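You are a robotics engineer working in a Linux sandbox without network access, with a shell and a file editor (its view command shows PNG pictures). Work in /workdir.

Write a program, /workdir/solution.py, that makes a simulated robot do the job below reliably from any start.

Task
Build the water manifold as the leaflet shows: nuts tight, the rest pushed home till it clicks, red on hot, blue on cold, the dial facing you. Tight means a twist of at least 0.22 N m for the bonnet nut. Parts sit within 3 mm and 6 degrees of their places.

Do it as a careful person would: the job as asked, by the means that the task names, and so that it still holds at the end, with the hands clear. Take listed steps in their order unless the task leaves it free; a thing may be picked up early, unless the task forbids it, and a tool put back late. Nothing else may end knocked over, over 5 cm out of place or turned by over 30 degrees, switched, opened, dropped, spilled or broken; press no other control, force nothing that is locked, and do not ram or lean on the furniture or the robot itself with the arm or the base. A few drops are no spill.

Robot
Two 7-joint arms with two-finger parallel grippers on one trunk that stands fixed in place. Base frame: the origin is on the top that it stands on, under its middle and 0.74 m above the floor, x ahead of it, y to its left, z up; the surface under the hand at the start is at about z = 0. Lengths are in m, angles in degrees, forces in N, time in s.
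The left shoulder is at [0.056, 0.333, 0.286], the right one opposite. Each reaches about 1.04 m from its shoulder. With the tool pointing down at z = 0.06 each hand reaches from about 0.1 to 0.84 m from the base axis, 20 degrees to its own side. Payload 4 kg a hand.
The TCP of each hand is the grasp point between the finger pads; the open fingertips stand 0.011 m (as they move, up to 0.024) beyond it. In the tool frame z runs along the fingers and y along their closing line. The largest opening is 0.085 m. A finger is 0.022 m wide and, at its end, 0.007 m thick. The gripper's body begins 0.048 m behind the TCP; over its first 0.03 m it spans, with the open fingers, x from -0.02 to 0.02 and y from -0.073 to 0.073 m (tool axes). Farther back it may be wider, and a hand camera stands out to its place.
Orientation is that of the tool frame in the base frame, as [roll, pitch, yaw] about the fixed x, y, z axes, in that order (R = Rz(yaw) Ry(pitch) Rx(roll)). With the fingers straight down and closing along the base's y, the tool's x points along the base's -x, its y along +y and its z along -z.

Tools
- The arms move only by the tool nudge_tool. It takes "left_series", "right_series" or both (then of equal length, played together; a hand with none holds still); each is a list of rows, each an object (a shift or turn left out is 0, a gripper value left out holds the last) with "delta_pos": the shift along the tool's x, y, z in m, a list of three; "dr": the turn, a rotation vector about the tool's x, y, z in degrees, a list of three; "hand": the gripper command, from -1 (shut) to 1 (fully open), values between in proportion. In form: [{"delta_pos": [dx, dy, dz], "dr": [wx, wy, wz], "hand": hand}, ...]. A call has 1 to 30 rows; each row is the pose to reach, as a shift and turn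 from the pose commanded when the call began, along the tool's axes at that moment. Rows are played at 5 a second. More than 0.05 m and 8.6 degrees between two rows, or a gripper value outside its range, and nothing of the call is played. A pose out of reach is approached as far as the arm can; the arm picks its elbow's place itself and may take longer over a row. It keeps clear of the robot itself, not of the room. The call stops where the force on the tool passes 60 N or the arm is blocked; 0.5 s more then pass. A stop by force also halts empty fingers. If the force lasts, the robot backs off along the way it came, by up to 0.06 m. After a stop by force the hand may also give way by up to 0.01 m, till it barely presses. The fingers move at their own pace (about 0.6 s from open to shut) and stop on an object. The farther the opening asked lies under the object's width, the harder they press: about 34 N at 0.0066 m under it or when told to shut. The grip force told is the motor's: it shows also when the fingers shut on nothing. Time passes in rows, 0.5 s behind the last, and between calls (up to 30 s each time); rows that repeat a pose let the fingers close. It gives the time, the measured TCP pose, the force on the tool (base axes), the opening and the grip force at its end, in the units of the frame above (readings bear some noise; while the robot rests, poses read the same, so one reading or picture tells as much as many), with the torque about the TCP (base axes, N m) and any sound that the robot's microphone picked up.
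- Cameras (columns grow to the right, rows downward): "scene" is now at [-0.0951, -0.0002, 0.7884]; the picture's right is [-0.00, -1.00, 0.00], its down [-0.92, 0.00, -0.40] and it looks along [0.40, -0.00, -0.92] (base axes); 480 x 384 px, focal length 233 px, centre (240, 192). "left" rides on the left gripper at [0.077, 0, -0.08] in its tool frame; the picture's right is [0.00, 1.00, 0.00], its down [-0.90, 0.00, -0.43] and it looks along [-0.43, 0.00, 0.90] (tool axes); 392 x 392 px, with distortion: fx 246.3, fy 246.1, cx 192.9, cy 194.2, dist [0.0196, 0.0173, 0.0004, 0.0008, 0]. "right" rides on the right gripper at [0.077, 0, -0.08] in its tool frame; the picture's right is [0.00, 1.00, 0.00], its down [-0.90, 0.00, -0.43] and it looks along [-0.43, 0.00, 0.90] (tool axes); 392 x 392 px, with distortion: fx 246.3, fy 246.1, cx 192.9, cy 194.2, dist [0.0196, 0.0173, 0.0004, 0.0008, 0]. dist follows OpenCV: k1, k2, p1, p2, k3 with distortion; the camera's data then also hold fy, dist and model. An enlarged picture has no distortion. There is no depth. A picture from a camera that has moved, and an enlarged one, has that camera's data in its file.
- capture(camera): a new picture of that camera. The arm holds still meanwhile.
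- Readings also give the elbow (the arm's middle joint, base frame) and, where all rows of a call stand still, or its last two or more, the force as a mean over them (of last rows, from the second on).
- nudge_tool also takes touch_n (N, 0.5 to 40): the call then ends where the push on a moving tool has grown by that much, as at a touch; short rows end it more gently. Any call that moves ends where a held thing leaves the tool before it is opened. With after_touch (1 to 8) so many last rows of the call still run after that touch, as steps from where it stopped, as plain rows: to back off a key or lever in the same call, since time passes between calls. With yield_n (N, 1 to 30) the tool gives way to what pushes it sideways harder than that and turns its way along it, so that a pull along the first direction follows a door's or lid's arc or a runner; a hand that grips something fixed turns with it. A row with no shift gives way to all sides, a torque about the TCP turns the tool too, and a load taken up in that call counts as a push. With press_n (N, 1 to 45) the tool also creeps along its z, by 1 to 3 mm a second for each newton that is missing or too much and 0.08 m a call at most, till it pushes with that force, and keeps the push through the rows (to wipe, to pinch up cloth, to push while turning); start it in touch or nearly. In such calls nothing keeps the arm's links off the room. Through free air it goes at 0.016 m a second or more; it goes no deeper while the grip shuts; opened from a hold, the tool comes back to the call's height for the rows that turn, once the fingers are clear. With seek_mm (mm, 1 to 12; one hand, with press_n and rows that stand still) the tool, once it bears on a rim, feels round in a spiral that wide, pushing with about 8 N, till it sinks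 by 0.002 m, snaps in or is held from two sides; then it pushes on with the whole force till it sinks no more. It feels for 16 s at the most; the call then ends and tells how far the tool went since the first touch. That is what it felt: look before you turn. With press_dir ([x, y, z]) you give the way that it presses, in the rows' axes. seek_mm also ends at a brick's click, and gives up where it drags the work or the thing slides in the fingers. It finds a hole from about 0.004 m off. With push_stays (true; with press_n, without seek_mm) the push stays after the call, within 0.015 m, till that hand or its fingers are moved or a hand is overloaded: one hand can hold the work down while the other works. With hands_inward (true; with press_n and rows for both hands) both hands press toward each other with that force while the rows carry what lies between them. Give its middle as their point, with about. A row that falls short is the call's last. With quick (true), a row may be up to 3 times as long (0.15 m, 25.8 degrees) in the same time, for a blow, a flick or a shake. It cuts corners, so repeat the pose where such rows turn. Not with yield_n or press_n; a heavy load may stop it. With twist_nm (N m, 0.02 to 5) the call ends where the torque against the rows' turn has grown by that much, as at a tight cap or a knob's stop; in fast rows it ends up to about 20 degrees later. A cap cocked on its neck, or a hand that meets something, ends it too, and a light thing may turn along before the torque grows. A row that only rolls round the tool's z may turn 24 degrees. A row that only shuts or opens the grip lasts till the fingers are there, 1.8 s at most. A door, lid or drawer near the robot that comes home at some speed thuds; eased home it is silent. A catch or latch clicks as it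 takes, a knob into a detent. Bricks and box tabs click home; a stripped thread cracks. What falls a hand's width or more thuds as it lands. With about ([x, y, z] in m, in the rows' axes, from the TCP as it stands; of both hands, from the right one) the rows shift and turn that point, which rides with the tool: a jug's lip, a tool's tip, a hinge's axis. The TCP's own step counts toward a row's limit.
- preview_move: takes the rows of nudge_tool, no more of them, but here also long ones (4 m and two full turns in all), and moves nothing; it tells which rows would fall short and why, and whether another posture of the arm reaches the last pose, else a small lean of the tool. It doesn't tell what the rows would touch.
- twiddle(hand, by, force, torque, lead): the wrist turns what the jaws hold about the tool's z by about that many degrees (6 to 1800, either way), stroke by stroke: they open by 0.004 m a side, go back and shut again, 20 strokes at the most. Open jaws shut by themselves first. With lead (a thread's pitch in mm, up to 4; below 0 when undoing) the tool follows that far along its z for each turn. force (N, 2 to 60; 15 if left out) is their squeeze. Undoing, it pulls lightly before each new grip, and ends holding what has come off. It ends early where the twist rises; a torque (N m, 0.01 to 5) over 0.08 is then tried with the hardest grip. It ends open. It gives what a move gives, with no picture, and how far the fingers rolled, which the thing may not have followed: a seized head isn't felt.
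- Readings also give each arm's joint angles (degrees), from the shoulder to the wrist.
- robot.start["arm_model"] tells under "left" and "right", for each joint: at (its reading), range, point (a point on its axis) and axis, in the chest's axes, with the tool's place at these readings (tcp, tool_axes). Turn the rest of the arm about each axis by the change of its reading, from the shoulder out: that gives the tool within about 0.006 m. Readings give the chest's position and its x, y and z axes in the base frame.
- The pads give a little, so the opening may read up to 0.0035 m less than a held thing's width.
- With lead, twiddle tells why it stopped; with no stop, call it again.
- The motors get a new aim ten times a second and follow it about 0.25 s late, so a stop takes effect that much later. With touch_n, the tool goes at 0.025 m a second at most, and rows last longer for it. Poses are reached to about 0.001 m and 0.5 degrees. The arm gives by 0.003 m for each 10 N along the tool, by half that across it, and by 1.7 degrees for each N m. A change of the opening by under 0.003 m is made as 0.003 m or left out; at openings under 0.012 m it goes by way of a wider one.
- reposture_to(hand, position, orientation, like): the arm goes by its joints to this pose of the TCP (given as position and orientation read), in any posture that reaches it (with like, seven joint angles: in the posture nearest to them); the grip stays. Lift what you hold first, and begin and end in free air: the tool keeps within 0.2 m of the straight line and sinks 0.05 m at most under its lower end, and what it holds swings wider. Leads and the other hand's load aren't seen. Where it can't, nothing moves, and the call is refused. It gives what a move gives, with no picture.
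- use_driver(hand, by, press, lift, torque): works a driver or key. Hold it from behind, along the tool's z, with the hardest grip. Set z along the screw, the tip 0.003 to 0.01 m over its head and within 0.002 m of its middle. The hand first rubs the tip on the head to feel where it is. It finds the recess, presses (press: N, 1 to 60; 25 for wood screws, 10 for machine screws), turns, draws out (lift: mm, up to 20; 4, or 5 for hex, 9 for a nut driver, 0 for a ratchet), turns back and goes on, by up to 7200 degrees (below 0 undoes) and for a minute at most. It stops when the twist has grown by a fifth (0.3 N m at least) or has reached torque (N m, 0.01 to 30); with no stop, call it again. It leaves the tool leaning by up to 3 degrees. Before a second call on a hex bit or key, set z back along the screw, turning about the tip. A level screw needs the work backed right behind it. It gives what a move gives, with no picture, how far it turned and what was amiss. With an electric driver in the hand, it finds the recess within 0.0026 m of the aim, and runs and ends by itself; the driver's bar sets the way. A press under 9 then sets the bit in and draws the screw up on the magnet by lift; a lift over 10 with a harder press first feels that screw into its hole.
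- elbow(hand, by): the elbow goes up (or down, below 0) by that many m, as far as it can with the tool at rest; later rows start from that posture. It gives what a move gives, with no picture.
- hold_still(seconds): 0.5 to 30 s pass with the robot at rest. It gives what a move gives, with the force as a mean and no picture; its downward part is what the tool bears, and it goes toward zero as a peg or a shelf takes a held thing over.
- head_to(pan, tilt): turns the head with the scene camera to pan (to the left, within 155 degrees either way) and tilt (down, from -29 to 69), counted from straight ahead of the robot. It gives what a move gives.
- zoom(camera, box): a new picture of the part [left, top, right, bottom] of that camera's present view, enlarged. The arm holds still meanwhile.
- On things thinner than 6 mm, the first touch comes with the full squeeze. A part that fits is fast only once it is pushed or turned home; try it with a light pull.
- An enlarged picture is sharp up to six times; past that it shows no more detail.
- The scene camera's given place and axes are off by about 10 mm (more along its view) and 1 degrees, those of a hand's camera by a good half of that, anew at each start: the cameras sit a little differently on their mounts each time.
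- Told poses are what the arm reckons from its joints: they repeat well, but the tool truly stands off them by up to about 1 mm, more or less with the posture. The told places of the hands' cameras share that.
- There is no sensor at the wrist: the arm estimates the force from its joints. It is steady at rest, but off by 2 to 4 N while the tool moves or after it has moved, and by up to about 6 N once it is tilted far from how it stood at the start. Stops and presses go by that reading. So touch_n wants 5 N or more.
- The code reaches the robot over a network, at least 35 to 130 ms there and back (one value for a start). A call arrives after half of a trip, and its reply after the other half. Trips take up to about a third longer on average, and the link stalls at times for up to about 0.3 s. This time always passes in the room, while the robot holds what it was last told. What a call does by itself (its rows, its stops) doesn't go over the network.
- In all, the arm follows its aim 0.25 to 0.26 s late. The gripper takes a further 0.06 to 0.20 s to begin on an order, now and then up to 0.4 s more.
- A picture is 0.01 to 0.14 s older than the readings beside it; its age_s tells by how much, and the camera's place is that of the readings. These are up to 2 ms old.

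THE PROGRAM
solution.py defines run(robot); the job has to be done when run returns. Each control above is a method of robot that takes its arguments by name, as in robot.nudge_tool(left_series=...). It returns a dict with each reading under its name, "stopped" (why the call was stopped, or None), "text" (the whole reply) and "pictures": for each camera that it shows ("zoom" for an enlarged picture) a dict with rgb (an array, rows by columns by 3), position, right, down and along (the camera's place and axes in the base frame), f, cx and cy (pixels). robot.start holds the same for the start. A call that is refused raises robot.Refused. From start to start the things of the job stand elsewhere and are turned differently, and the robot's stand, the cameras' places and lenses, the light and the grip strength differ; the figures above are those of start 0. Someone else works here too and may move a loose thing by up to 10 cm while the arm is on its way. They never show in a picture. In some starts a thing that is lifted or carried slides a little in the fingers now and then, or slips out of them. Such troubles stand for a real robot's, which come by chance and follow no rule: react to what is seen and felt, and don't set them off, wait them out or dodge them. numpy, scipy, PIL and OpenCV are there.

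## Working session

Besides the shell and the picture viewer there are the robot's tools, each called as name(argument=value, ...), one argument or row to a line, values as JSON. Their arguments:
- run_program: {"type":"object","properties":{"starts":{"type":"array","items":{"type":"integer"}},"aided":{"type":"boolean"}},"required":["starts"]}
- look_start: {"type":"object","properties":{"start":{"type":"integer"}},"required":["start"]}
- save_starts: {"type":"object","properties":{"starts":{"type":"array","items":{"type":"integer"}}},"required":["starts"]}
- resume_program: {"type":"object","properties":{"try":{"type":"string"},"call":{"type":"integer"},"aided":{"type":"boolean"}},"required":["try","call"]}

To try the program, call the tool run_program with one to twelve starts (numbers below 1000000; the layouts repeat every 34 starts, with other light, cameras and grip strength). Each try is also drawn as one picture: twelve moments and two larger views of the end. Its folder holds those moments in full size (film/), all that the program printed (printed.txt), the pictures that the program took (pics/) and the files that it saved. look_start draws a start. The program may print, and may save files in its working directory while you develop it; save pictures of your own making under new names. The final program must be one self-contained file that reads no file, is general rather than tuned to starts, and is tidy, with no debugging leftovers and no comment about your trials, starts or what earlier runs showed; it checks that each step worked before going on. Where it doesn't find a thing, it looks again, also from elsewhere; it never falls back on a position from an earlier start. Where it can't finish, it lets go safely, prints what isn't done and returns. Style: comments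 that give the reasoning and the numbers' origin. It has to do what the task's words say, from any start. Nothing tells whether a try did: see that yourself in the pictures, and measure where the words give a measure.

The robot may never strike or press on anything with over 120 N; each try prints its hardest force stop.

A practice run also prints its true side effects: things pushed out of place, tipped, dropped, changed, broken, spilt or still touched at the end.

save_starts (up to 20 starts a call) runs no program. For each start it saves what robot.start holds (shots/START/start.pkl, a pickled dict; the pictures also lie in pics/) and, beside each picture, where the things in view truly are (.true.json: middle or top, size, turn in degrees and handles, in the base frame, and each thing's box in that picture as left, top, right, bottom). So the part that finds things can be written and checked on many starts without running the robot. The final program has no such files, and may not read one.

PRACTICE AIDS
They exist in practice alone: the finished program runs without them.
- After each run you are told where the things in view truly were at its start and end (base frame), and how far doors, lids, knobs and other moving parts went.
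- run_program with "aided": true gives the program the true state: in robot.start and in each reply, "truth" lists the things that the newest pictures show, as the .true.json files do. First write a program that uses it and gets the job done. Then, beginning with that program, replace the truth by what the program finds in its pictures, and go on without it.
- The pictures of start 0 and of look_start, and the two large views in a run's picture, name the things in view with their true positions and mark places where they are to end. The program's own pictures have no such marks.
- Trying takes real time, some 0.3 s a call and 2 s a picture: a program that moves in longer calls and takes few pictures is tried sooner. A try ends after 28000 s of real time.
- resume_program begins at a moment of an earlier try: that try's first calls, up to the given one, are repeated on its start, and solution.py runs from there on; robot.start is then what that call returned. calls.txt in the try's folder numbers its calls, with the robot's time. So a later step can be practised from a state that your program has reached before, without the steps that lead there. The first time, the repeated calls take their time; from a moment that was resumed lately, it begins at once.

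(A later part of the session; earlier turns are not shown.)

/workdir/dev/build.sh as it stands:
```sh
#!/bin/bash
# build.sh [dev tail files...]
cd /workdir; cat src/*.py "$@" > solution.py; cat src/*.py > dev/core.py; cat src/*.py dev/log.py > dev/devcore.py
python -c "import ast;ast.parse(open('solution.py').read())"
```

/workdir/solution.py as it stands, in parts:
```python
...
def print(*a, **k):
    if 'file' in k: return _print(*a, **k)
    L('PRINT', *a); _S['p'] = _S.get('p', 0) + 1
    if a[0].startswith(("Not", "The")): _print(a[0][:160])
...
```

```bash
cd /workdir && cat src/8_fitter.py
```

```text
# ------------------------------------------------------------------------------------------------
# The job.
# ------------------------------------------------------------------------------------------------

TOUCH = 8            # N; the force reading wanders by up to 4 N while the arm moves
PRESS = 38           # N; push fits take up to 30 N
NUT_TORQUE = 0.33    # N m: half as much again as is asked; the fingers slip only at about 0.5
NUT_PITCH = 1.5      # mm
NUT_RUN = 1080       # degrees from where a nut first sits to where it is tight
# Where a part is offered to its seat, if it bears on the rim: the middle, then rings round it.
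OFFSETS = [(0, 0)] + [(radius * MM * math.cos(a), radius * MM * math.sin(a))
                      for radius, first in ((2, 0), (3.5, 45)) for a in np.radians(np.add((0, 180, 90, 270), first))]
# The sway of a fingertip that presses. A stub that has stopped short droops by 4 mm and jams; the
# first of these places is up for it.
SWAY = np.array([(2, 0), (4, 0), (5, 0), (5, 2), (3, 3), (3, 0), (3, -3), (5, -2), (7, 0), (3, 0),
                 (0, 3), (0, 0), (0, -3), (0, 0)]) * MM

Held = collections.namedtuple("Held", "arm part hold width likeness sure")  # sure: the hold is known to about 1 mm


class Fitter:
    def __init__(self, robot):
        self.room, self.steps = Room(robot), leaflet_steps()
        self.sight, self.planner = Sight(self.room), Planner(self.room)
        self.held = None

    # -- Taking and carrying ---------------------------------------------------------------------

    def still_there(self, arm, part):
        """Looks closely at a part, which refines its place. Returns whether the plan for it still holds."""
        rest, centre, axis = part.rest, part.centre, part.pose[:3, 2]
        self.sight.update(self.sight.hand_picture(arm, centre, 0.26))
        return (part in self.room.loose and part.rest == rest and norm(part.centre - centre) < 0.01
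                and angle_between(axis, part.pose[:3, 2]) < 15)

    def drag(self, plan):
        """Draws a part along the bench. The arm gives, so aiming 3.5 mm too low presses with about 10 N."""
        arm, part, centre = plan.arm, plan.part, plan.part.centre
        self.room.go(arm, shift(Z * APPROACH) @ plan.tool, plan.joints)
        arm.set_gap(WIDEST / 2)  # out of the camera's way
        if self.still_there(arm, part):
            tool = shift(part.centre - centre) @ plan.tool
            arm.set_gap(0)
            if arm.slide(shift(Z * 0.004) @ tool, stride=0.005, touch_n=TOUCH):
                down = [shift(-Z * depth * MM) @ tool for depth in (-2, 0, 2, 3.5)]
                along = [shift(plan.way * share) @ down[-1] for share in (*np.linspace(0, 1, 16), 1, 1)]
                arm.play([*down, *along, *[shift(plan.way + Z * 0.004) @ tool] * 3], touch_n=25)
            arm.slide(shift(Z * APPROACH) @ arm.pose, gap=WIDEST / 2)
            self.sight.update(self.sight.hand_picture(arm, centre + plan.way / 2, 0.26))

    def pick(self, plan):
        """Takes a part after a close look at it. Returns False if that look calls for a new plan."""
        room, arm, part = self.room, plan.arm, plan.part
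        room.go(arm, part.pose @ inverse(plan.hold) @ shift(-Z * APPROACH), plan.joints)
        room.failures.append((arm, arm.pose))  # until the part is in hand
        if arm.gap < plan.width:
            arm.set_gap(plan.width + 5 * MM)  # out of the camera's way
        if not self.still_there(arm, part):
            return False
        above, tool, lifted = way_in(part.pose @ inverse(plan.hold))
        cost, gap = self.planner.opening(room.obstacles(arm, but=part), part, tool, plan.width)
        if np.isinf(cost):
            return False
        arm.slide(above, gap=gap)
        if arm.slide(tool, stride=0.005, touch_n=TOUCH) and arm.misses(tool) < 0.004:
            arm.set_gap(0)
        if abs(arm.gap - plan.width) > 3.5 * MM:  # the pads give by up to that much
            arm.set_gap(gap)
            arm.slide(above)
            self.sight.update(self.sight.hand_picture(arm, part.centre, 0.3))
            raise Setback(f"the fingers did not get hold of a {part.kind.name}")
        room.failures.pop()
        room.loose.remove(part)
        room.link.clicked = False  # parts are made fast one at a time, so the next click is this one's
        self.held = self.hold_at_rest(plan)
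        arm.play([between(shift(Z * LIFT) @ tool, lifted, share) for share in (0, 0.2, 0.4, 0.7, 1, 1)])
        self.check_held()
        return True

    def picture_of_held(self, arm, kind, hold):
        return self.sight.hand_picture(arm, apply(arm.pose @ hold, kind.centre), 0.1 + 2 * kind.radius)

    def hold_at_rest(self, plan):
        """How a part sits in the fingers that have just closed. While it still rests on the bench
        its height is known, which makes one picture enough."""
        arm, part = plan.arm, plan.part
        view = self.picture_of_held(arm, part.kind, plan.hold)
        fit = settle([view], part, 1.5 * MM, self.room.part_solids())
        pose = (fit if fit and fit.score > STILL_THERE else part).pose
        return Held(arm, part, inverse(arm.pose) @ pose, plan.width, Likeness(view, part.kind, pose),
                    sure=part.rest != LEANING)

    def check_held(self):
        """A move ends where a part slips out, so it has fallen from about where the hand is. Over
        a slot, it may have fallen right in: that is assumed until a look tells otherwise."""
        arm, part, hold, width, *_ = self.held
        if arm.gap > min(width - 4 * MM, 0.7 * width):
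            return
        if arm.gap > 3 * MM:  # it has sunk by about a pad's length, and the fingers have caught a thinner end
            self.held = self.held._replace(hold=shift(-arm.pose[2, :3] * 0.015) @ hold, width=arm.gap, sure=False)
            return
        self.held, point = None, apply(arm.pose @ hold, part.kind.centre)
        self.sight.suspect(point)
        for slot in itertools.chain(*self.steps):
            aside = norm(np.cross(point - slot.pose[:3, 3], slot.out))
            if slot.kind is part.kind and not slot.part and slot.out[2] > 0.5 and aside < 0.02:
                self.fill(slot)
        raise Setback(f"a {part.kind.name} slipped out of the fingers")

    def measure_hold(self):
        """Looks whether the part has slid down between the pads or turned about them. Returns the view."""
        self.check_held()
        arm, part, hold, _, likeness, sure = self.held
        view, pose, y = self.picture_of_held(arm, part.kind, hold), arm.pose @ hold, arm.pose[:3, 1]
        fall = unit(y * y[2] - Z)

        def fit(doubt):
            ways = freedoms([fall], [y], doubt, doubt / MM) + freedoms([np.cross(y, fall)], (), 0.15 * doubt)
            return fit_edges([view], likeness, pose, ways)

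        as_before = fit(0.02 * MM)[1]
        slid, score, _ = max(fit(1.5 * MM), fit(5 * MM), key=lambda result: result[1])
        # A change of background alone lets a wrong pose gain up to 0.2. Of a stub only the two ends
        # show, which tells that it has slid but not well how.
        if score > as_before + 0.25:
            sure = sure and score > 0.6 and part.kind.family != "stub"
            self.held = self.held._replace(hold=inverse(arm.pose) @ slid, sure=sure)
        elif 0 < as_before < 0.35:
            self.held = self.held._replace(sure=False)
        return view

    def carry(self, place, rise, out):
        """Brings the held part to `rise` m short of where `place(arm, part, hold, width)` puts it.
        Returns that pose of the part, and a view from there."""
        for _ in range(4):
            arm, part, hold, width, *_ = self.held
            placing = place(arm, part, hold, width)
            if not placing:
                raise Setback(f"the {part.kind.name} sits too badly in the fingers")
            load = apply(hold, part.kind.hull)
            self.room.go(arm, shift(out * rise) @ placing.goal @ inverse(hold), placing.joints, load)
            view = self.measure_hold()
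            if not self.held.sure or norm(apply(self.held.hold, part.kind.hull) - load).max() < 0.004:
                return placing.goal, view
            arm.slide(shift(out * 0.015) @ arm.pose)
        raise Setback(f"the {part.kind.name} keeps sliding in the fingers")

    def let_go(self):
        arm, width = self.held.arm, self.held.width
        arm.set_gap(width + RELEASE)
        self.held = None
        arm.slide(arm.pose @ shift(-Z * APPROACH), stride=0.012)

    def put_down(self, place):
        """Sets the held part down on the bench, by touch."""
        arm, kind = self.held.arm, self.held.part.kind
        goal, _ = self.carry(place, APPROACH, Z)
        tool = goal @ inverse(self.held.hold)
        if arm.slide(shift(Z * 0.005) @ tool, stride=0.005, touch_n=TOUCH):
            arm.slide(shift(Z * -0.001) @ tool, stride=0.001, touch_n=TOUCH)
        self.check_held()
        self.let_go()
        self.room.loose.append(resting_part(kind, goal))
        self.sight.update(self.sight.hand_picture(arm, goal[:3, 3], 0.26))

    def empty_hand(self):
        """After a setback: whatever is still in the fingers goes back on the bench, at the nearest
        free spot to which there is a way."""
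        if not self.held:
            return
        self.check_held()
        arm, part, *_ = self.held
        arm.slide(shift(Z * 0.02) @ arm.pose, stride=0.005, touch_n=20)  # it may have sunk into a socket
        spots = self.planner.free_spots(arm, part, arm.pose[:3, 3])
        for first in range(0, len(spots), 4):
            try:
                self.put_down(functools.partial(self.planner.anyhow, spots=spots[first:first + 4]))
                return
            except Setback as setback:
                if not self.held:
                    raise
                self.check_held()
                print(f"Spots on the bench are passed over: {setback}.")
        # With no way to any of them, it is lowered by touch where it is, and then looked for.
        arm.slide(shift(-Z * arm.pose[2, 3]) @ arm.pose, stride=0.004, touch_n=TOUCH)
        self.sight.suspect(arm.pose[:3, 3])
        self.let_go()

    # -- Putting in and making fast --------------------------------------------------------------

    def offer(self, slot, offset):
        """Brings the held part to its slot and slides it in by touch. Returns whether it went in."""
        room, arm, kind = self.room, self.held.arm, slot.kind
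        goal, view = self.carry(functools.partial(self.planner.into_slot, slot=slot), slot.entry + STANDOFF, slot.out)
        if not self.held.sure:
            arm.slide(shift(slot.out * 0.015) @ arm.pose)
            raise Setback(f"the {kind.name} has shifted in the fingers, and is to be taken anew")
        seeming = self.sight.local_shift(view, room.part_solids() + moved(arm.pose @ self.held.hold, kind.solids))
        home = shift(seeming + slot.pose[:3, :2] @ offset) @ goal @ inverse(self.held.hold)
        # The last rows are of 1.5 mm, since the arm stops a row late: that adds no more than 6 N.
        if arm.slide(shift(slot.out * (slot.entry + 3 * MM)) @ home, stride=0.004, touch_n=TOUCH):
            arm.slide(shift(slot.out * (slot.loose - 1.5 * MM)) @ home, stride=0.0015, touch_n=TOUCH + 2)
        if (arm.pose[:3, 3] - home[:3, 3]) @ slot.out < slot.loose + 3.5 * MM:
            self.check_held()
            return True
        arm.slide(shift(slot.out * (slot.entry + STANDOFF)) @ home, stride=0.005)
        return False

    def push(self, arm, slot):
        """Pushes a gripped part on with 20 N, which is about what the pads hold, and eases off again."""
        give = 0.45 * MM if slot.out[2] > 0.5 else 0.75 * MM  # per newton, along and across the tool
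        goal = shift(-slot.out * (4 * MM + 20 * give)) @ arm.pose
        if arm.slide(goal, stride=0.001, touch_n=20):  # with no stop, the arm is still aiming at the goal
            arm.play([arm.pose @ inverse(goal) @ arm.pose] * 3)

    def put_in(self, slot):
        """Puts the held part into its slot. If it clicks home on the way, it is done."""
        if not any(self.offer(slot, offset) for offset in OFFSETS):
            raise Setback(f"{slot} did not find its seat")
        if slot.kind.family in ("wheel", "stub", "arrester") and not self.room.link.clicked:
            self.push(self.held.arm, slot)
        self.fill(slot)
        self.let_go()
        slot.done = self.room.link.clicked

    def fill(self, slot):
        slot.part, slot.tries, slot.turned = Part(slot.kind, slot.pose), 0, 0
        self.room.fitted.append(slot.part)

    def seen_in(self, arm, slot):
        """The pose of the part in a slot as a hand camera sees it, or None if it doesn't."""
        view = self.sight.hand_picture(arm, slot.part.centre, 0.2)
        ways = (freedoms([slot.out], (), 2.5 * MM if slot.loose else 0.3 * MM)
                + freedoms(slot.pose[:3, :2].T, (), 0.4 * MM) + freedoms((), [Z] * (not slot.kind.round), 0, 8))
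        pose, score, share_seen = judge([view], slot.kind, shift(slot.out * slot.loose) @ slot.pose, ways,
                                        self.room.part_solids(but=slot.part))
        # An empty slot scores under 0.5, and a cartridge that stands on the rim up to 0.6.
        return pose if score > (0.55 if slot.loose else 0.65) and share_seen > 0.3 else None

    def confirm(self, slot):
        """Looks at the part in a slot, if need be from other sides. One that isn't there is lost."""
        arm = min(self.room.arms, key=lambda arm: norm(arm.pose[:3, 3] - slot.part.centre))
        for yaw in (None, 0, 60, -60):
            if yaw is not None:
                angles = itertools.product(range(yaw - 20, yaw + 21, 20), (-15, 0))
                tools, joints, cost = self.room.viewpoints(arm, slot.part.centre, 0.24, angles)
                if np.isinf(cost.min()):
                    continue
                self.room.go_to_view(arm, tools[cost.argmin()], joints[cost.argmin()])
            if (pose := self.seen_in(arm, slot)) is not None:
                return pose
        self.room.fitted.remove(slot.part)
        self.sight.suspect(slot.part.centre)
        slot.part = None
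        raise Setback(f"{slot} has not stayed in its seat")

    def go_above(self, point, yaws, gap, part):
        """Takes an upright hand to over a point on a fitted part. Returns the arm, and its pose at the point."""
        tools = np.array([shift(point) @ turn(Z, yaw) @ DOWN for yaw in yaws])
        arm, tool, joints = self.planner.from_above(tools, gap, part)
        self.room.go(arm, shift(Z * APPROACH) @ tool, joints)
        arm.set_gap(gap)
        return arm, tool

    def press_home(self, slot):
        """Presses on a part's outer end with the shut fingers until it clicks."""
        link, end = self.room.link, apply(slot.pose, Z * (slot.kind.hull[:, 2].max() + slot.loose + 6 * MM))
        if link.clicked:
            return
        if slot.out[2] > 0.5:  # with the fingertips
            arm, tool = self.go_above(end + Z * fingertip(0), range(0, 360, 15), 0, slot.part)
        else:  # with the fingers' sides, which are 11 mm from their middle
            arm, tool = self.go_above(end + slot.out * 0.011 + Z * (fingertip(0) - 0.01), (0, 180), 0, slot.part)
        arm.slide(tool, stride=0.005, touch_n=TOUCH)
        arm.slide(shift(-slot.out * 0.012) @ tool, stride=0.001, touch_n=TOUCH)
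        for sway in (np.zeros((10, 2)), SWAY, SWAY[::-1]):
            if not link.clicked:
                arm.play([shift(slot.pose[:3, :2] @ place) @ arm.pose for place in sway], press_n=PRESS,
                         press_dir=(-slot.out @ arm.pose[:3, :3]).tolist())
        # A press leaves the arm aiming up to 30 mm into the part, so it has that far to go back.
        arm.play([shift(slot.out * back) @ arm.pose for back in (0.015, 0.03, 0.04, 0.04, 0.04)])
        arm.slide(shift(Z * APPROACH) @ arm.pose)
        if not link.clicked:
            raise Setback(f"{slot} did not click")

    def seat_gauge(self, slot):
        """Once the gauge has clicked it can't be turned. So while it stands loose, it is gripped anew by
        its two flat faces, which turns the dial square to the front, and only then pushed home."""
        gap = 0.045
        arm, tool = self.go_above(apply(slot.pose, Z * 0.071), (90, 270), gap, slot.part)
        if arm.slide(tool, stride=0.005, touch_n=TOUCH):
            arm.set_gap(0)
            if abs(arm.gap - DIAL_THICKNESS) < 1.5 * MM:  # 4 degrees askew, it would hold the pads that far apart
                self.push(arm, slot)
            arm.set_gap(gap)
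        arm.slide(shift(Z * APPROACH) @ arm.pose, stride=0.012)
        askew = norm(rotation_between(slot.pose, self.confirm(slot)))
        print(f"The dial is {askew:.1f} degrees from facing the front.")
        if askew > 6:
            raise Setback("the dial does not face the front")
        self.press_home(slot)

    def twiddle(self, arm, degrees):
        """Turns the nut between the fingers. Returns how far they rolled, and whether it got tight."""
        text = self.room.link.call("twiddle", hand=arm.name, by=degrees, lead=math.copysign(NUT_PITCH, degrees),
                                   torque=NUT_TORQUE, force=20)["text"]
        return abs(float(re.search(r"fingers rolled: *(-?[\d.]+)", text)[1])), "rose to the torque" in text

    def tighten(self, slot):
        """Screws a nut down until the wrist feels the torque."""
        grip, gap = slot.pose[:3, 3] + Z * (slot.loose + 3 * MM + fingertip(0.037)), 0.052
        arm, tool = self.go_above(grip, range(0, 360, 15), gap, slot.part)
        tight = False
        if arm.slide(tool, stride=0.005, touch_n=TOUCH):
            for _ in range(4):
                rolled, tight = self.twiddle(arm, 720)
                slot.turned += rolled
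                if tight:
                    break
            if tight and slot.turned < NUT_RUN - 360:  # it is cocked on its thread, and has to start afresh
                self.twiddle(arm, -slot.turned - 30)
                arm.set_gap(gap)
                slot.turned, tight = 0, False
        arm.slide(shift(Z * APPROACH) @ arm.pose, stride=0.012)
        if not tight:
            raise Setback(f"{slot} did not come tight")

    # -- The order of work -----------------------------------------------------------------------

    def carry_out(self, plan, slot):
        """Takes a part to its slot, or without one to the place on the bench that was planned."""
        if isinstance(plan, Drag):
            self.drag(plan)
        elif self.pick(plan):
            if slot:
                self.put_in(slot)
            else:
                self.put_down(lambda *how: self.planner.placing(*how, plan.placing.goal[None], APPROACH, Z))

    def advance(self, slots):
        """Does the next thing for a step. Returns False once there is nothing left to do."""
        self.empty_hand()
        for slot in slots:
            if slot.part and not slot.done and slot.tries < 3:
                slot.tries += 1
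                self.confirm(slot)
                if slot.loose:  # a cartridge just drops in
                    {"nut": self.tighten, "gauge": self.seat_gauge}.get(slot.kind.family, self.press_home)(slot)
                slot.done = True
                return True
        empty = [slot for slot in slots if not slot.part]
        if empty:
            kinds = [slot.kind for slot in empty]
            self.sight.take_stock(kinds)
            move = self.planner.next_move(empty)
            if not move:
                self.sight.look_again(kinds)
                raise Setback(f"no way was found to fetch {empty[0]}")
            self.carry_out(*move)
        return bool(empty)

    def make_room(self):
        """Moves one part that would later be shut in. Returns False once there is none."""
        self.empty_hand()
        self.sight.take_stock([])
        plan = self.planner.early_move(self.steps)
        if plan:
            self.carry_out(plan, None)
        return bool(plan)

    def build(self):
        if not persist(self.sight.calibrate, 2):
            return
        persist(self.make_room, 4)
        self.assemble()

    def assemble(self):
        """A part takes two rounds, or three if it has to be turned first; the rest are for setbacks."""
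        for slots in self.steps:
            if not persist(lambda: self.advance(slots), 7 * len(slots) + 8):
                break  # the leaflet's order is binding

    def withdraw(self):
        """Lets go of whatever is still held, and takes both hands clear."""
        persist(self.empty_hand, 2)
        for arm in self.room.arms:
            persist(lambda: self.room.park(arm), 2)


def persist(action, times):
    """Repeats an action until it has nothing left to do. Returns whether it got that far."""
    for _ in range(times):
        try:
            if not action():
                return True
        except Setback as setback:
            print(f"Setback: {setback}.")
    return False


def run(robot):
    fitter = Fitter(robot)
    try:
        fitter.build()
    except Exception as error:  # whatever it was, the hands must not be left holding or touching anything
        print(f"The work was broken off: {error!r}.")
    fitter.withdraw()
    undone = [str(slot) for slots in fitter.steps for slot in slots if not slot.done]
    print(f"Not done: {', '.join(undone)}." if undone else "The manifold is built.")
```

```bash
cd /workdir && dev/build.sh && wc solution.py && head -50 solution.py && echo ... && tail -15 solution.py && grep -n -i -E "open\(|pickle|truth|\.json|imwrite|\.save|start [0-9]|trial|debug|TODO" solution.py; python3 -m py_compile solution.py && echo compiled; cp solution.py dev/final_candidate_1.py; md5sum solution.py
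```

```text
  2598  17586 138905 solution.py
"""Builds the water manifold as its leaflet shows.

The leaflet's order is: cartridges, bonnet nuts, valve wheels, pipe stubs, hammer arresters, gauge.
The program finds the manifold and calibrates its cameras on it. Then it takes each part through
one cycle: look, plan, grasp, measure the part in the fingers, put it in, make it fast, check it.

Unless said otherwise, places are in the bench frame: its origin is on the bench top under the
middle of the manifold, x points to the back of the board, y to the hot end, z up. Poses are 4 x 4
matrices, lengths are in m and angles in degrees. The tables of dimensions are in mm.
"""
import collections
import functools
import itertools
import math
import re

import cv2
import numpy as np
from scipy import ndimage
from scipy.optimize import least_squares
from scipy.sparse.csgraph import dijkstra
from scipy.spatial.transform import Rotation

MM = 0.001
X, Y, Z = np.eye(3)


class Setback(Exception):
    """A step did not work out; the caller looks again and tries anew."""


class Refusal(Setback):
    """The robot would not do what it was asked, and nothing has moved."""


# ------------------------------------------------------------------------------------------------
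# Geometry
# ------------------------------------------------------------------------------------------------

def norm(v):
    return np.linalg.norm(v, axis=-1)


def unit(v):
    return v / np.maximum(norm(v), 1e-12)[..., None]


def frame(rotation=np.eye(3), position=(0, 0, 0)):
    pose = np.eye(4)
    pose[:3, :3], pose[:3, 3] = rotation, position
...
                return True
        except Setback as setback:
            print(f"Setback: {setback}.")
    return False


def run(robot):
    fitter = Fitter(robot)
    try:
        fitter.build()
    except Exception as error:  # whatever it was, the hands must not be left holding or touching anything
        print(f"The work was broken off: {error!r}.")
    fitter.withdraw()
    undone = [str(slot) for slots in fitter.steps for slot in slots if not slot.done]
    print(f"Not done: {', '.join(undone)}." if undone else "The manifold is built.")
577:    """Maximises a score of many trial vectors at once, by sampling ever closer round the best.
582:        trials = best + chance.standard_normal((samples * (3 if k == 0 else 1), len(spread))) @ root.T
583:        trials[0] = best
584:        ranked = trials[np.argsort(-score(trials, 0.6 ** k))[:20]]
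668:        def score(trials, left):
670:            at = np.clip(np.rint(trials @ slope.T) + reach, 0, 2 * reach).astype(int)
671:            return smooth[rows, at].mean(1) - 0.002 * ((amounts + trials) ** 2).sum(1)
702:def level_poses(trials):
704:    cos, sin = np.cos(np.radians(trials[:, 2])), np.sin(np.radians(trials[:, 2]))
705:    poses = np.tile(np.eye(4), (len(trials), 1, 1))
707:    poses[:, :2, 3] = trials[:, :2]
715:    def score(trials, blur):
718:        for chunk in np.array_split(trials, 1 + len(trials) // 3000):
741:    def score(trials):
742:        poses = level_poses(trials) @ LEAFLET_LEAN
750:    best = (best + climb(lambda trials, _: score(best + trials), np.array([0.004, 0.004, 1])))[None]
879:        trials = np.array([(*(point[:2] - x * np.array([math.cos(a), math.sin(a)])), math.degrees(a))
885:        scores = score(trials)
886:        opposed = abs(wrapped(trials[:, 2] - trials[scores.argmax(), 2])) > 90
888:            best = trials[k] + climb(lambda t, _: score(trials[k] + t), np.array([0.006, 0.006, 8]),
917:            def varied(trials):
918:                turned = Rotation.from_rotvec(trials[:, 2:], degrees=True).as_matrix() @ turns[k]
919:                return posed(turned, anchors[k], pixel + trials[:, :2] / view.pixel_size(poses[k, :3, 3]), level)
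2081:    def into_the_open(self, part):
2125:            return self.aside(part, OPEN_BENCH, part.centre) or self.out_of_the_way(part) or self.into_the_open(part)
compiled
dc09b945d5779e85b7586b2fc88104ea  solution.py
```

```bash
cd /workdir && grep -n -w -E "guess|guesses" src/*.py | head; sed -i 's/\btrials\b/guesses/g; s/many trial vectors/many guessed vectors/' src/*.py && dev/build.sh && awk 'length>120{print FILENAME": "FNR}' solution.py; diff dev/final_candidate_1.py solution.py | grep '^>' ; sed -n 872,925p solution.py
```

```text
src/3_vision.py:230:def match_bench_colours(view, guesses, spread):
src/3_vision.py:231:    """The level pose of the fixtures, near one of the guesses, that suits the colours best."""
src/3_vision.py:244:    where = np.append(guesses[:, :2].mean(0), 0)
src/3_vision.py:246:    for guess in guesses[np.argsort(-score(guesses, 0.6 * spread[0]))[:4]]:
src/3_vision.py:247:        best = guess + climb(lambda t, left: score(guess + t, 0.5 * spread[0] * left), np.array(spread))
src/3_vision.py:266:    guesses = np.array(list(itertools.product(np.arange(0.06, 0.28, 0.005), np.arange(-0.2, 0.2, 0.005),
src/3_vision.py:268:    best = guesses[np.concatenate([score(chunk) for chunk in np.array_split(guesses, 8)]).argmax()]
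src/3b_finder.py:28:    A wrong guess that covers only a piece of some part has much of it."""
src/3b_finder.py:82:def settle(views, guess, doubt, others):
src/3b_finder.py:83:    """The part that fits best within about `doubt` m of a guess, or None if too little of it shows."""
>     """Maximises a score of many guessed vectors at once, by sampling ever closer round the best.
>         guesses = best + chance.standard_normal((samples * (3 if k == 0 else 1), len(spread))) @ root.T
>         guesses[0] = best
>         ranked = guesses[np.argsort(-score(guesses, 0.6 ** k))[:20]]
>         def score(guesses, left):
>             at = np.clip(np.rint(guesses @ slope.T) + reach, 0, 2 * reach).astype(int)
>             return smooth[rows, at].mean(1) - 0.002 * ((amounts + guesses) ** 2).sum(1)
> def level_poses(guesses):
>     cos, sin = np.cos(np.radians(guesses[:, 2])), np.sin(np.radians(guesses[:, 2]))
>     poses = np.tile(np.eye(4), (len(guesses), 1, 1))
>     poses[:, :2, 3] = guesses[:, :2]
>     def score(guesses, blur):
>         for chunk in np.array_split(guesses, 1 + len(guesses) // 3000):
>     def score(guesses):
>         poses = level_poses(guesses) @ LEAFLET_LEAN
>     best = (best + climb(lambda guesses, _: score(best + guesses), np.array([0.004, 0.004, 1])))[None]
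>         guesses = np.array([(*(point[:2] - x * np.array([math.cos(a), math.sin(a)])), math.degrees(a))
>         scores = score(guesses)
>         opposed = abs(wrapped(guesses[:, 2] - guesses[scores.argmax(), 2])) > 90
>             best = guesses[k] + climb(lambda t, _: score(guesses[k] + t), np.array([0.006, 0.006, 8]),
>             def varied(guesses):
>                 turned = Rotation.from_rotvec(guesses[:, 2:], degrees=True).as_matrix() @ turns[k]
>                 return posed(turned, anchors[k], pixel + guesses[:, :2] / view.pixel_size(poses[k, :3, 3]), level)
    """Resting parts that would show that material at a pixel: the one that suits the colours best,
    and for a lying part the best one that points the other way."""
    spots = apply(kind.rests[rest], kind.skin[0][kind.skin[2] == material])
    along = np.linspace(spots[:, 0].min(), spots[:, 0].max(), 15)  # where on the part the pixel may be
    two_ended = has_heading(kind, kind.rests[rest]) and kind.family != "stub"
    for point, level in on_supports(view, pixel, spots[:, 2].mean()):
        resting = shift(Z * level) @ kind.rests[rest]
        guesses = np.array([(*(point[:2] - x * np.array([math.cos(a), math.sin(a)])), math.degrees(a))
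                           for a in np.radians(range(0, 360, 10)) for x in along])

        def score(rows):
            return colour_score(view, kind, level_poses(rows) @ resting)

        scores = score(guesses)
        opposed = abs(wrapped(guesses[:, 2] - guesses[scores.argmax(), 2])) > 90
        for k in {scores.argmax(), (scores + opposed * two_ended).argmax()}:
            best = guesses[k] + climb(lambda t, _: score(guesses[k] + t), np.array([0.006, 0.006, 8]),
                                     rounds=3, samples=40)
            if score(best[None])[0] > 0.45:
                # Colours hardly tell which way a standing gauge faces; its edges will.
                for yaw in range(0, 180 if rest == "upright" and not kind.round else 1, 20):
                    yield Part(kind, level_poses(best[None])[0] @ turn(Z, yaw) @ resting, rest)


def leaning_guesses(view, kind, material, pixel):
    """The same for parts that lean in any way, with their lowest point on a support. The colours
    leave much open, so the best of several unlike guesses are all given."""
    chance = np.random.default_rng(0)
    turns = Rotation.random(4000, random_state=0).as_matrix()
    anchors = chance.choice(kind.skin[0][kind.skin[2] == material][:, 2:], len(turns)) * Z

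    def posed(turns, anchors, pixels, level):
        offsets = (turns @ anchors[..., None])[..., 0]
        heights = level + offsets[:, 2:] - (turns[:, 2] @ kind.hull.T).min(1, keepdims=True)
        poses = np.tile(np.eye(4), (len(turns), 1, 1))
        poses[:, :3, :3], poses[:, :3, 3] = turns, view.at_height(pixels, heights) - offsets
        return poses

    for _, level in on_supports(view, pixel, 0.015):
        poses = posed(turns, anchors, pixel[None], level)
        scores = colour_score(view, kind, poses)
        for _ in range(8):
            k = scores.argmax()
            scores[norm(poses[:, :3, :3] - turns[k])[:, 2 if kind.round else 1:].max(1) < 0.6] = 0

            def varied(guesses):
                turned = Rotation.from_rotvec(guesses[:, 2:], degrees=True).as_matrix() @ turns[k]
                return posed(turned, anchors[k], pixel + guesses[:, :2] / view.pixel_size(poses[k, :3, 3]), level)

            best = varied(climb(lambda t, _: colour_score(view, kind, varied(t)), np.array([0.004, 0.004, 8, 8, 8]),
                                rounds=4, samples=50)[None])
            # Seen end on, a long part would fit any round spot of its colour.
            end_on = kind.radius > 0.025 and abs(unit(view.eye - best[0, :3, 3]) @ best[0, :3, 2]) > 0.85
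            if colour_score(view, kind, best)[0] > 0.55 and not end_on:
```

```bash
cd /workdir && python3 - <<'E'
import re,glob
# restore the pieces from the previous build, then rename without shadowing
old=open('dev/final_candidate_1.py').read().split('\n')
new=open('solution.py').read().split('\n')
assert len(old)==len(new)
pairs=[(n,o) for o,n in zip(old,new) if o!=n]
for f in sorted(glob.glob('src/*.py')):
    L=open(f).read().split('\n'); ch=0
    for i,l in enumerate(L):
        for n,o in pairs:
            if l==n: L[i]=o; ch+=1; break
    open(f,'w').write('\n'.join(L)); print(f,ch)
E
dev/build.sh; cmp solution.py dev/final_candidate_1.py && echo restored; grep -n -w -E "candidates|samples|tests|probes" src/*.py | head -20
```

```text
src/1_geometry.py 0
src/2_kit.py 0
src/3_vision.py 16
src/3b_finder.py 7
src/4_robot.py 0
src/5_room.py 0
src/6_sight.py 0
src/7_planner.py 0
src/8_fitter.py 0
restored
src/3_vision.py:95:def climb(score, spread, rounds=7, samples=250):
src/3_vision.py:101:        trials = best + chance.standard_normal((samples * (3 if k == 0 else 1), len(spread))) @ root.T
src/3b_finder.py:136:                                     rounds=3, samples=40)
src/3b_finder.py:169:                                rounds=4, samples=50)[None])
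```

```bash
cd /workdir && sed -i 's/\btrials\b/probes/g; s/many trial vectors/many probe vectors/' src/*.py && dev/build.sh && awk 'length>120{print FILENAME": "FNR}' solution.py; diff dev/final_candidate_1.py solution.py | grep -c '^>' ; python3 -m py_compile solution.py && echo ok; cp solution.py dev/final_candidate_1.py; md5sum solution.py
```

```text
23
ok
037d9c2013c5204bb4652d42f998fd38  solution.py
```

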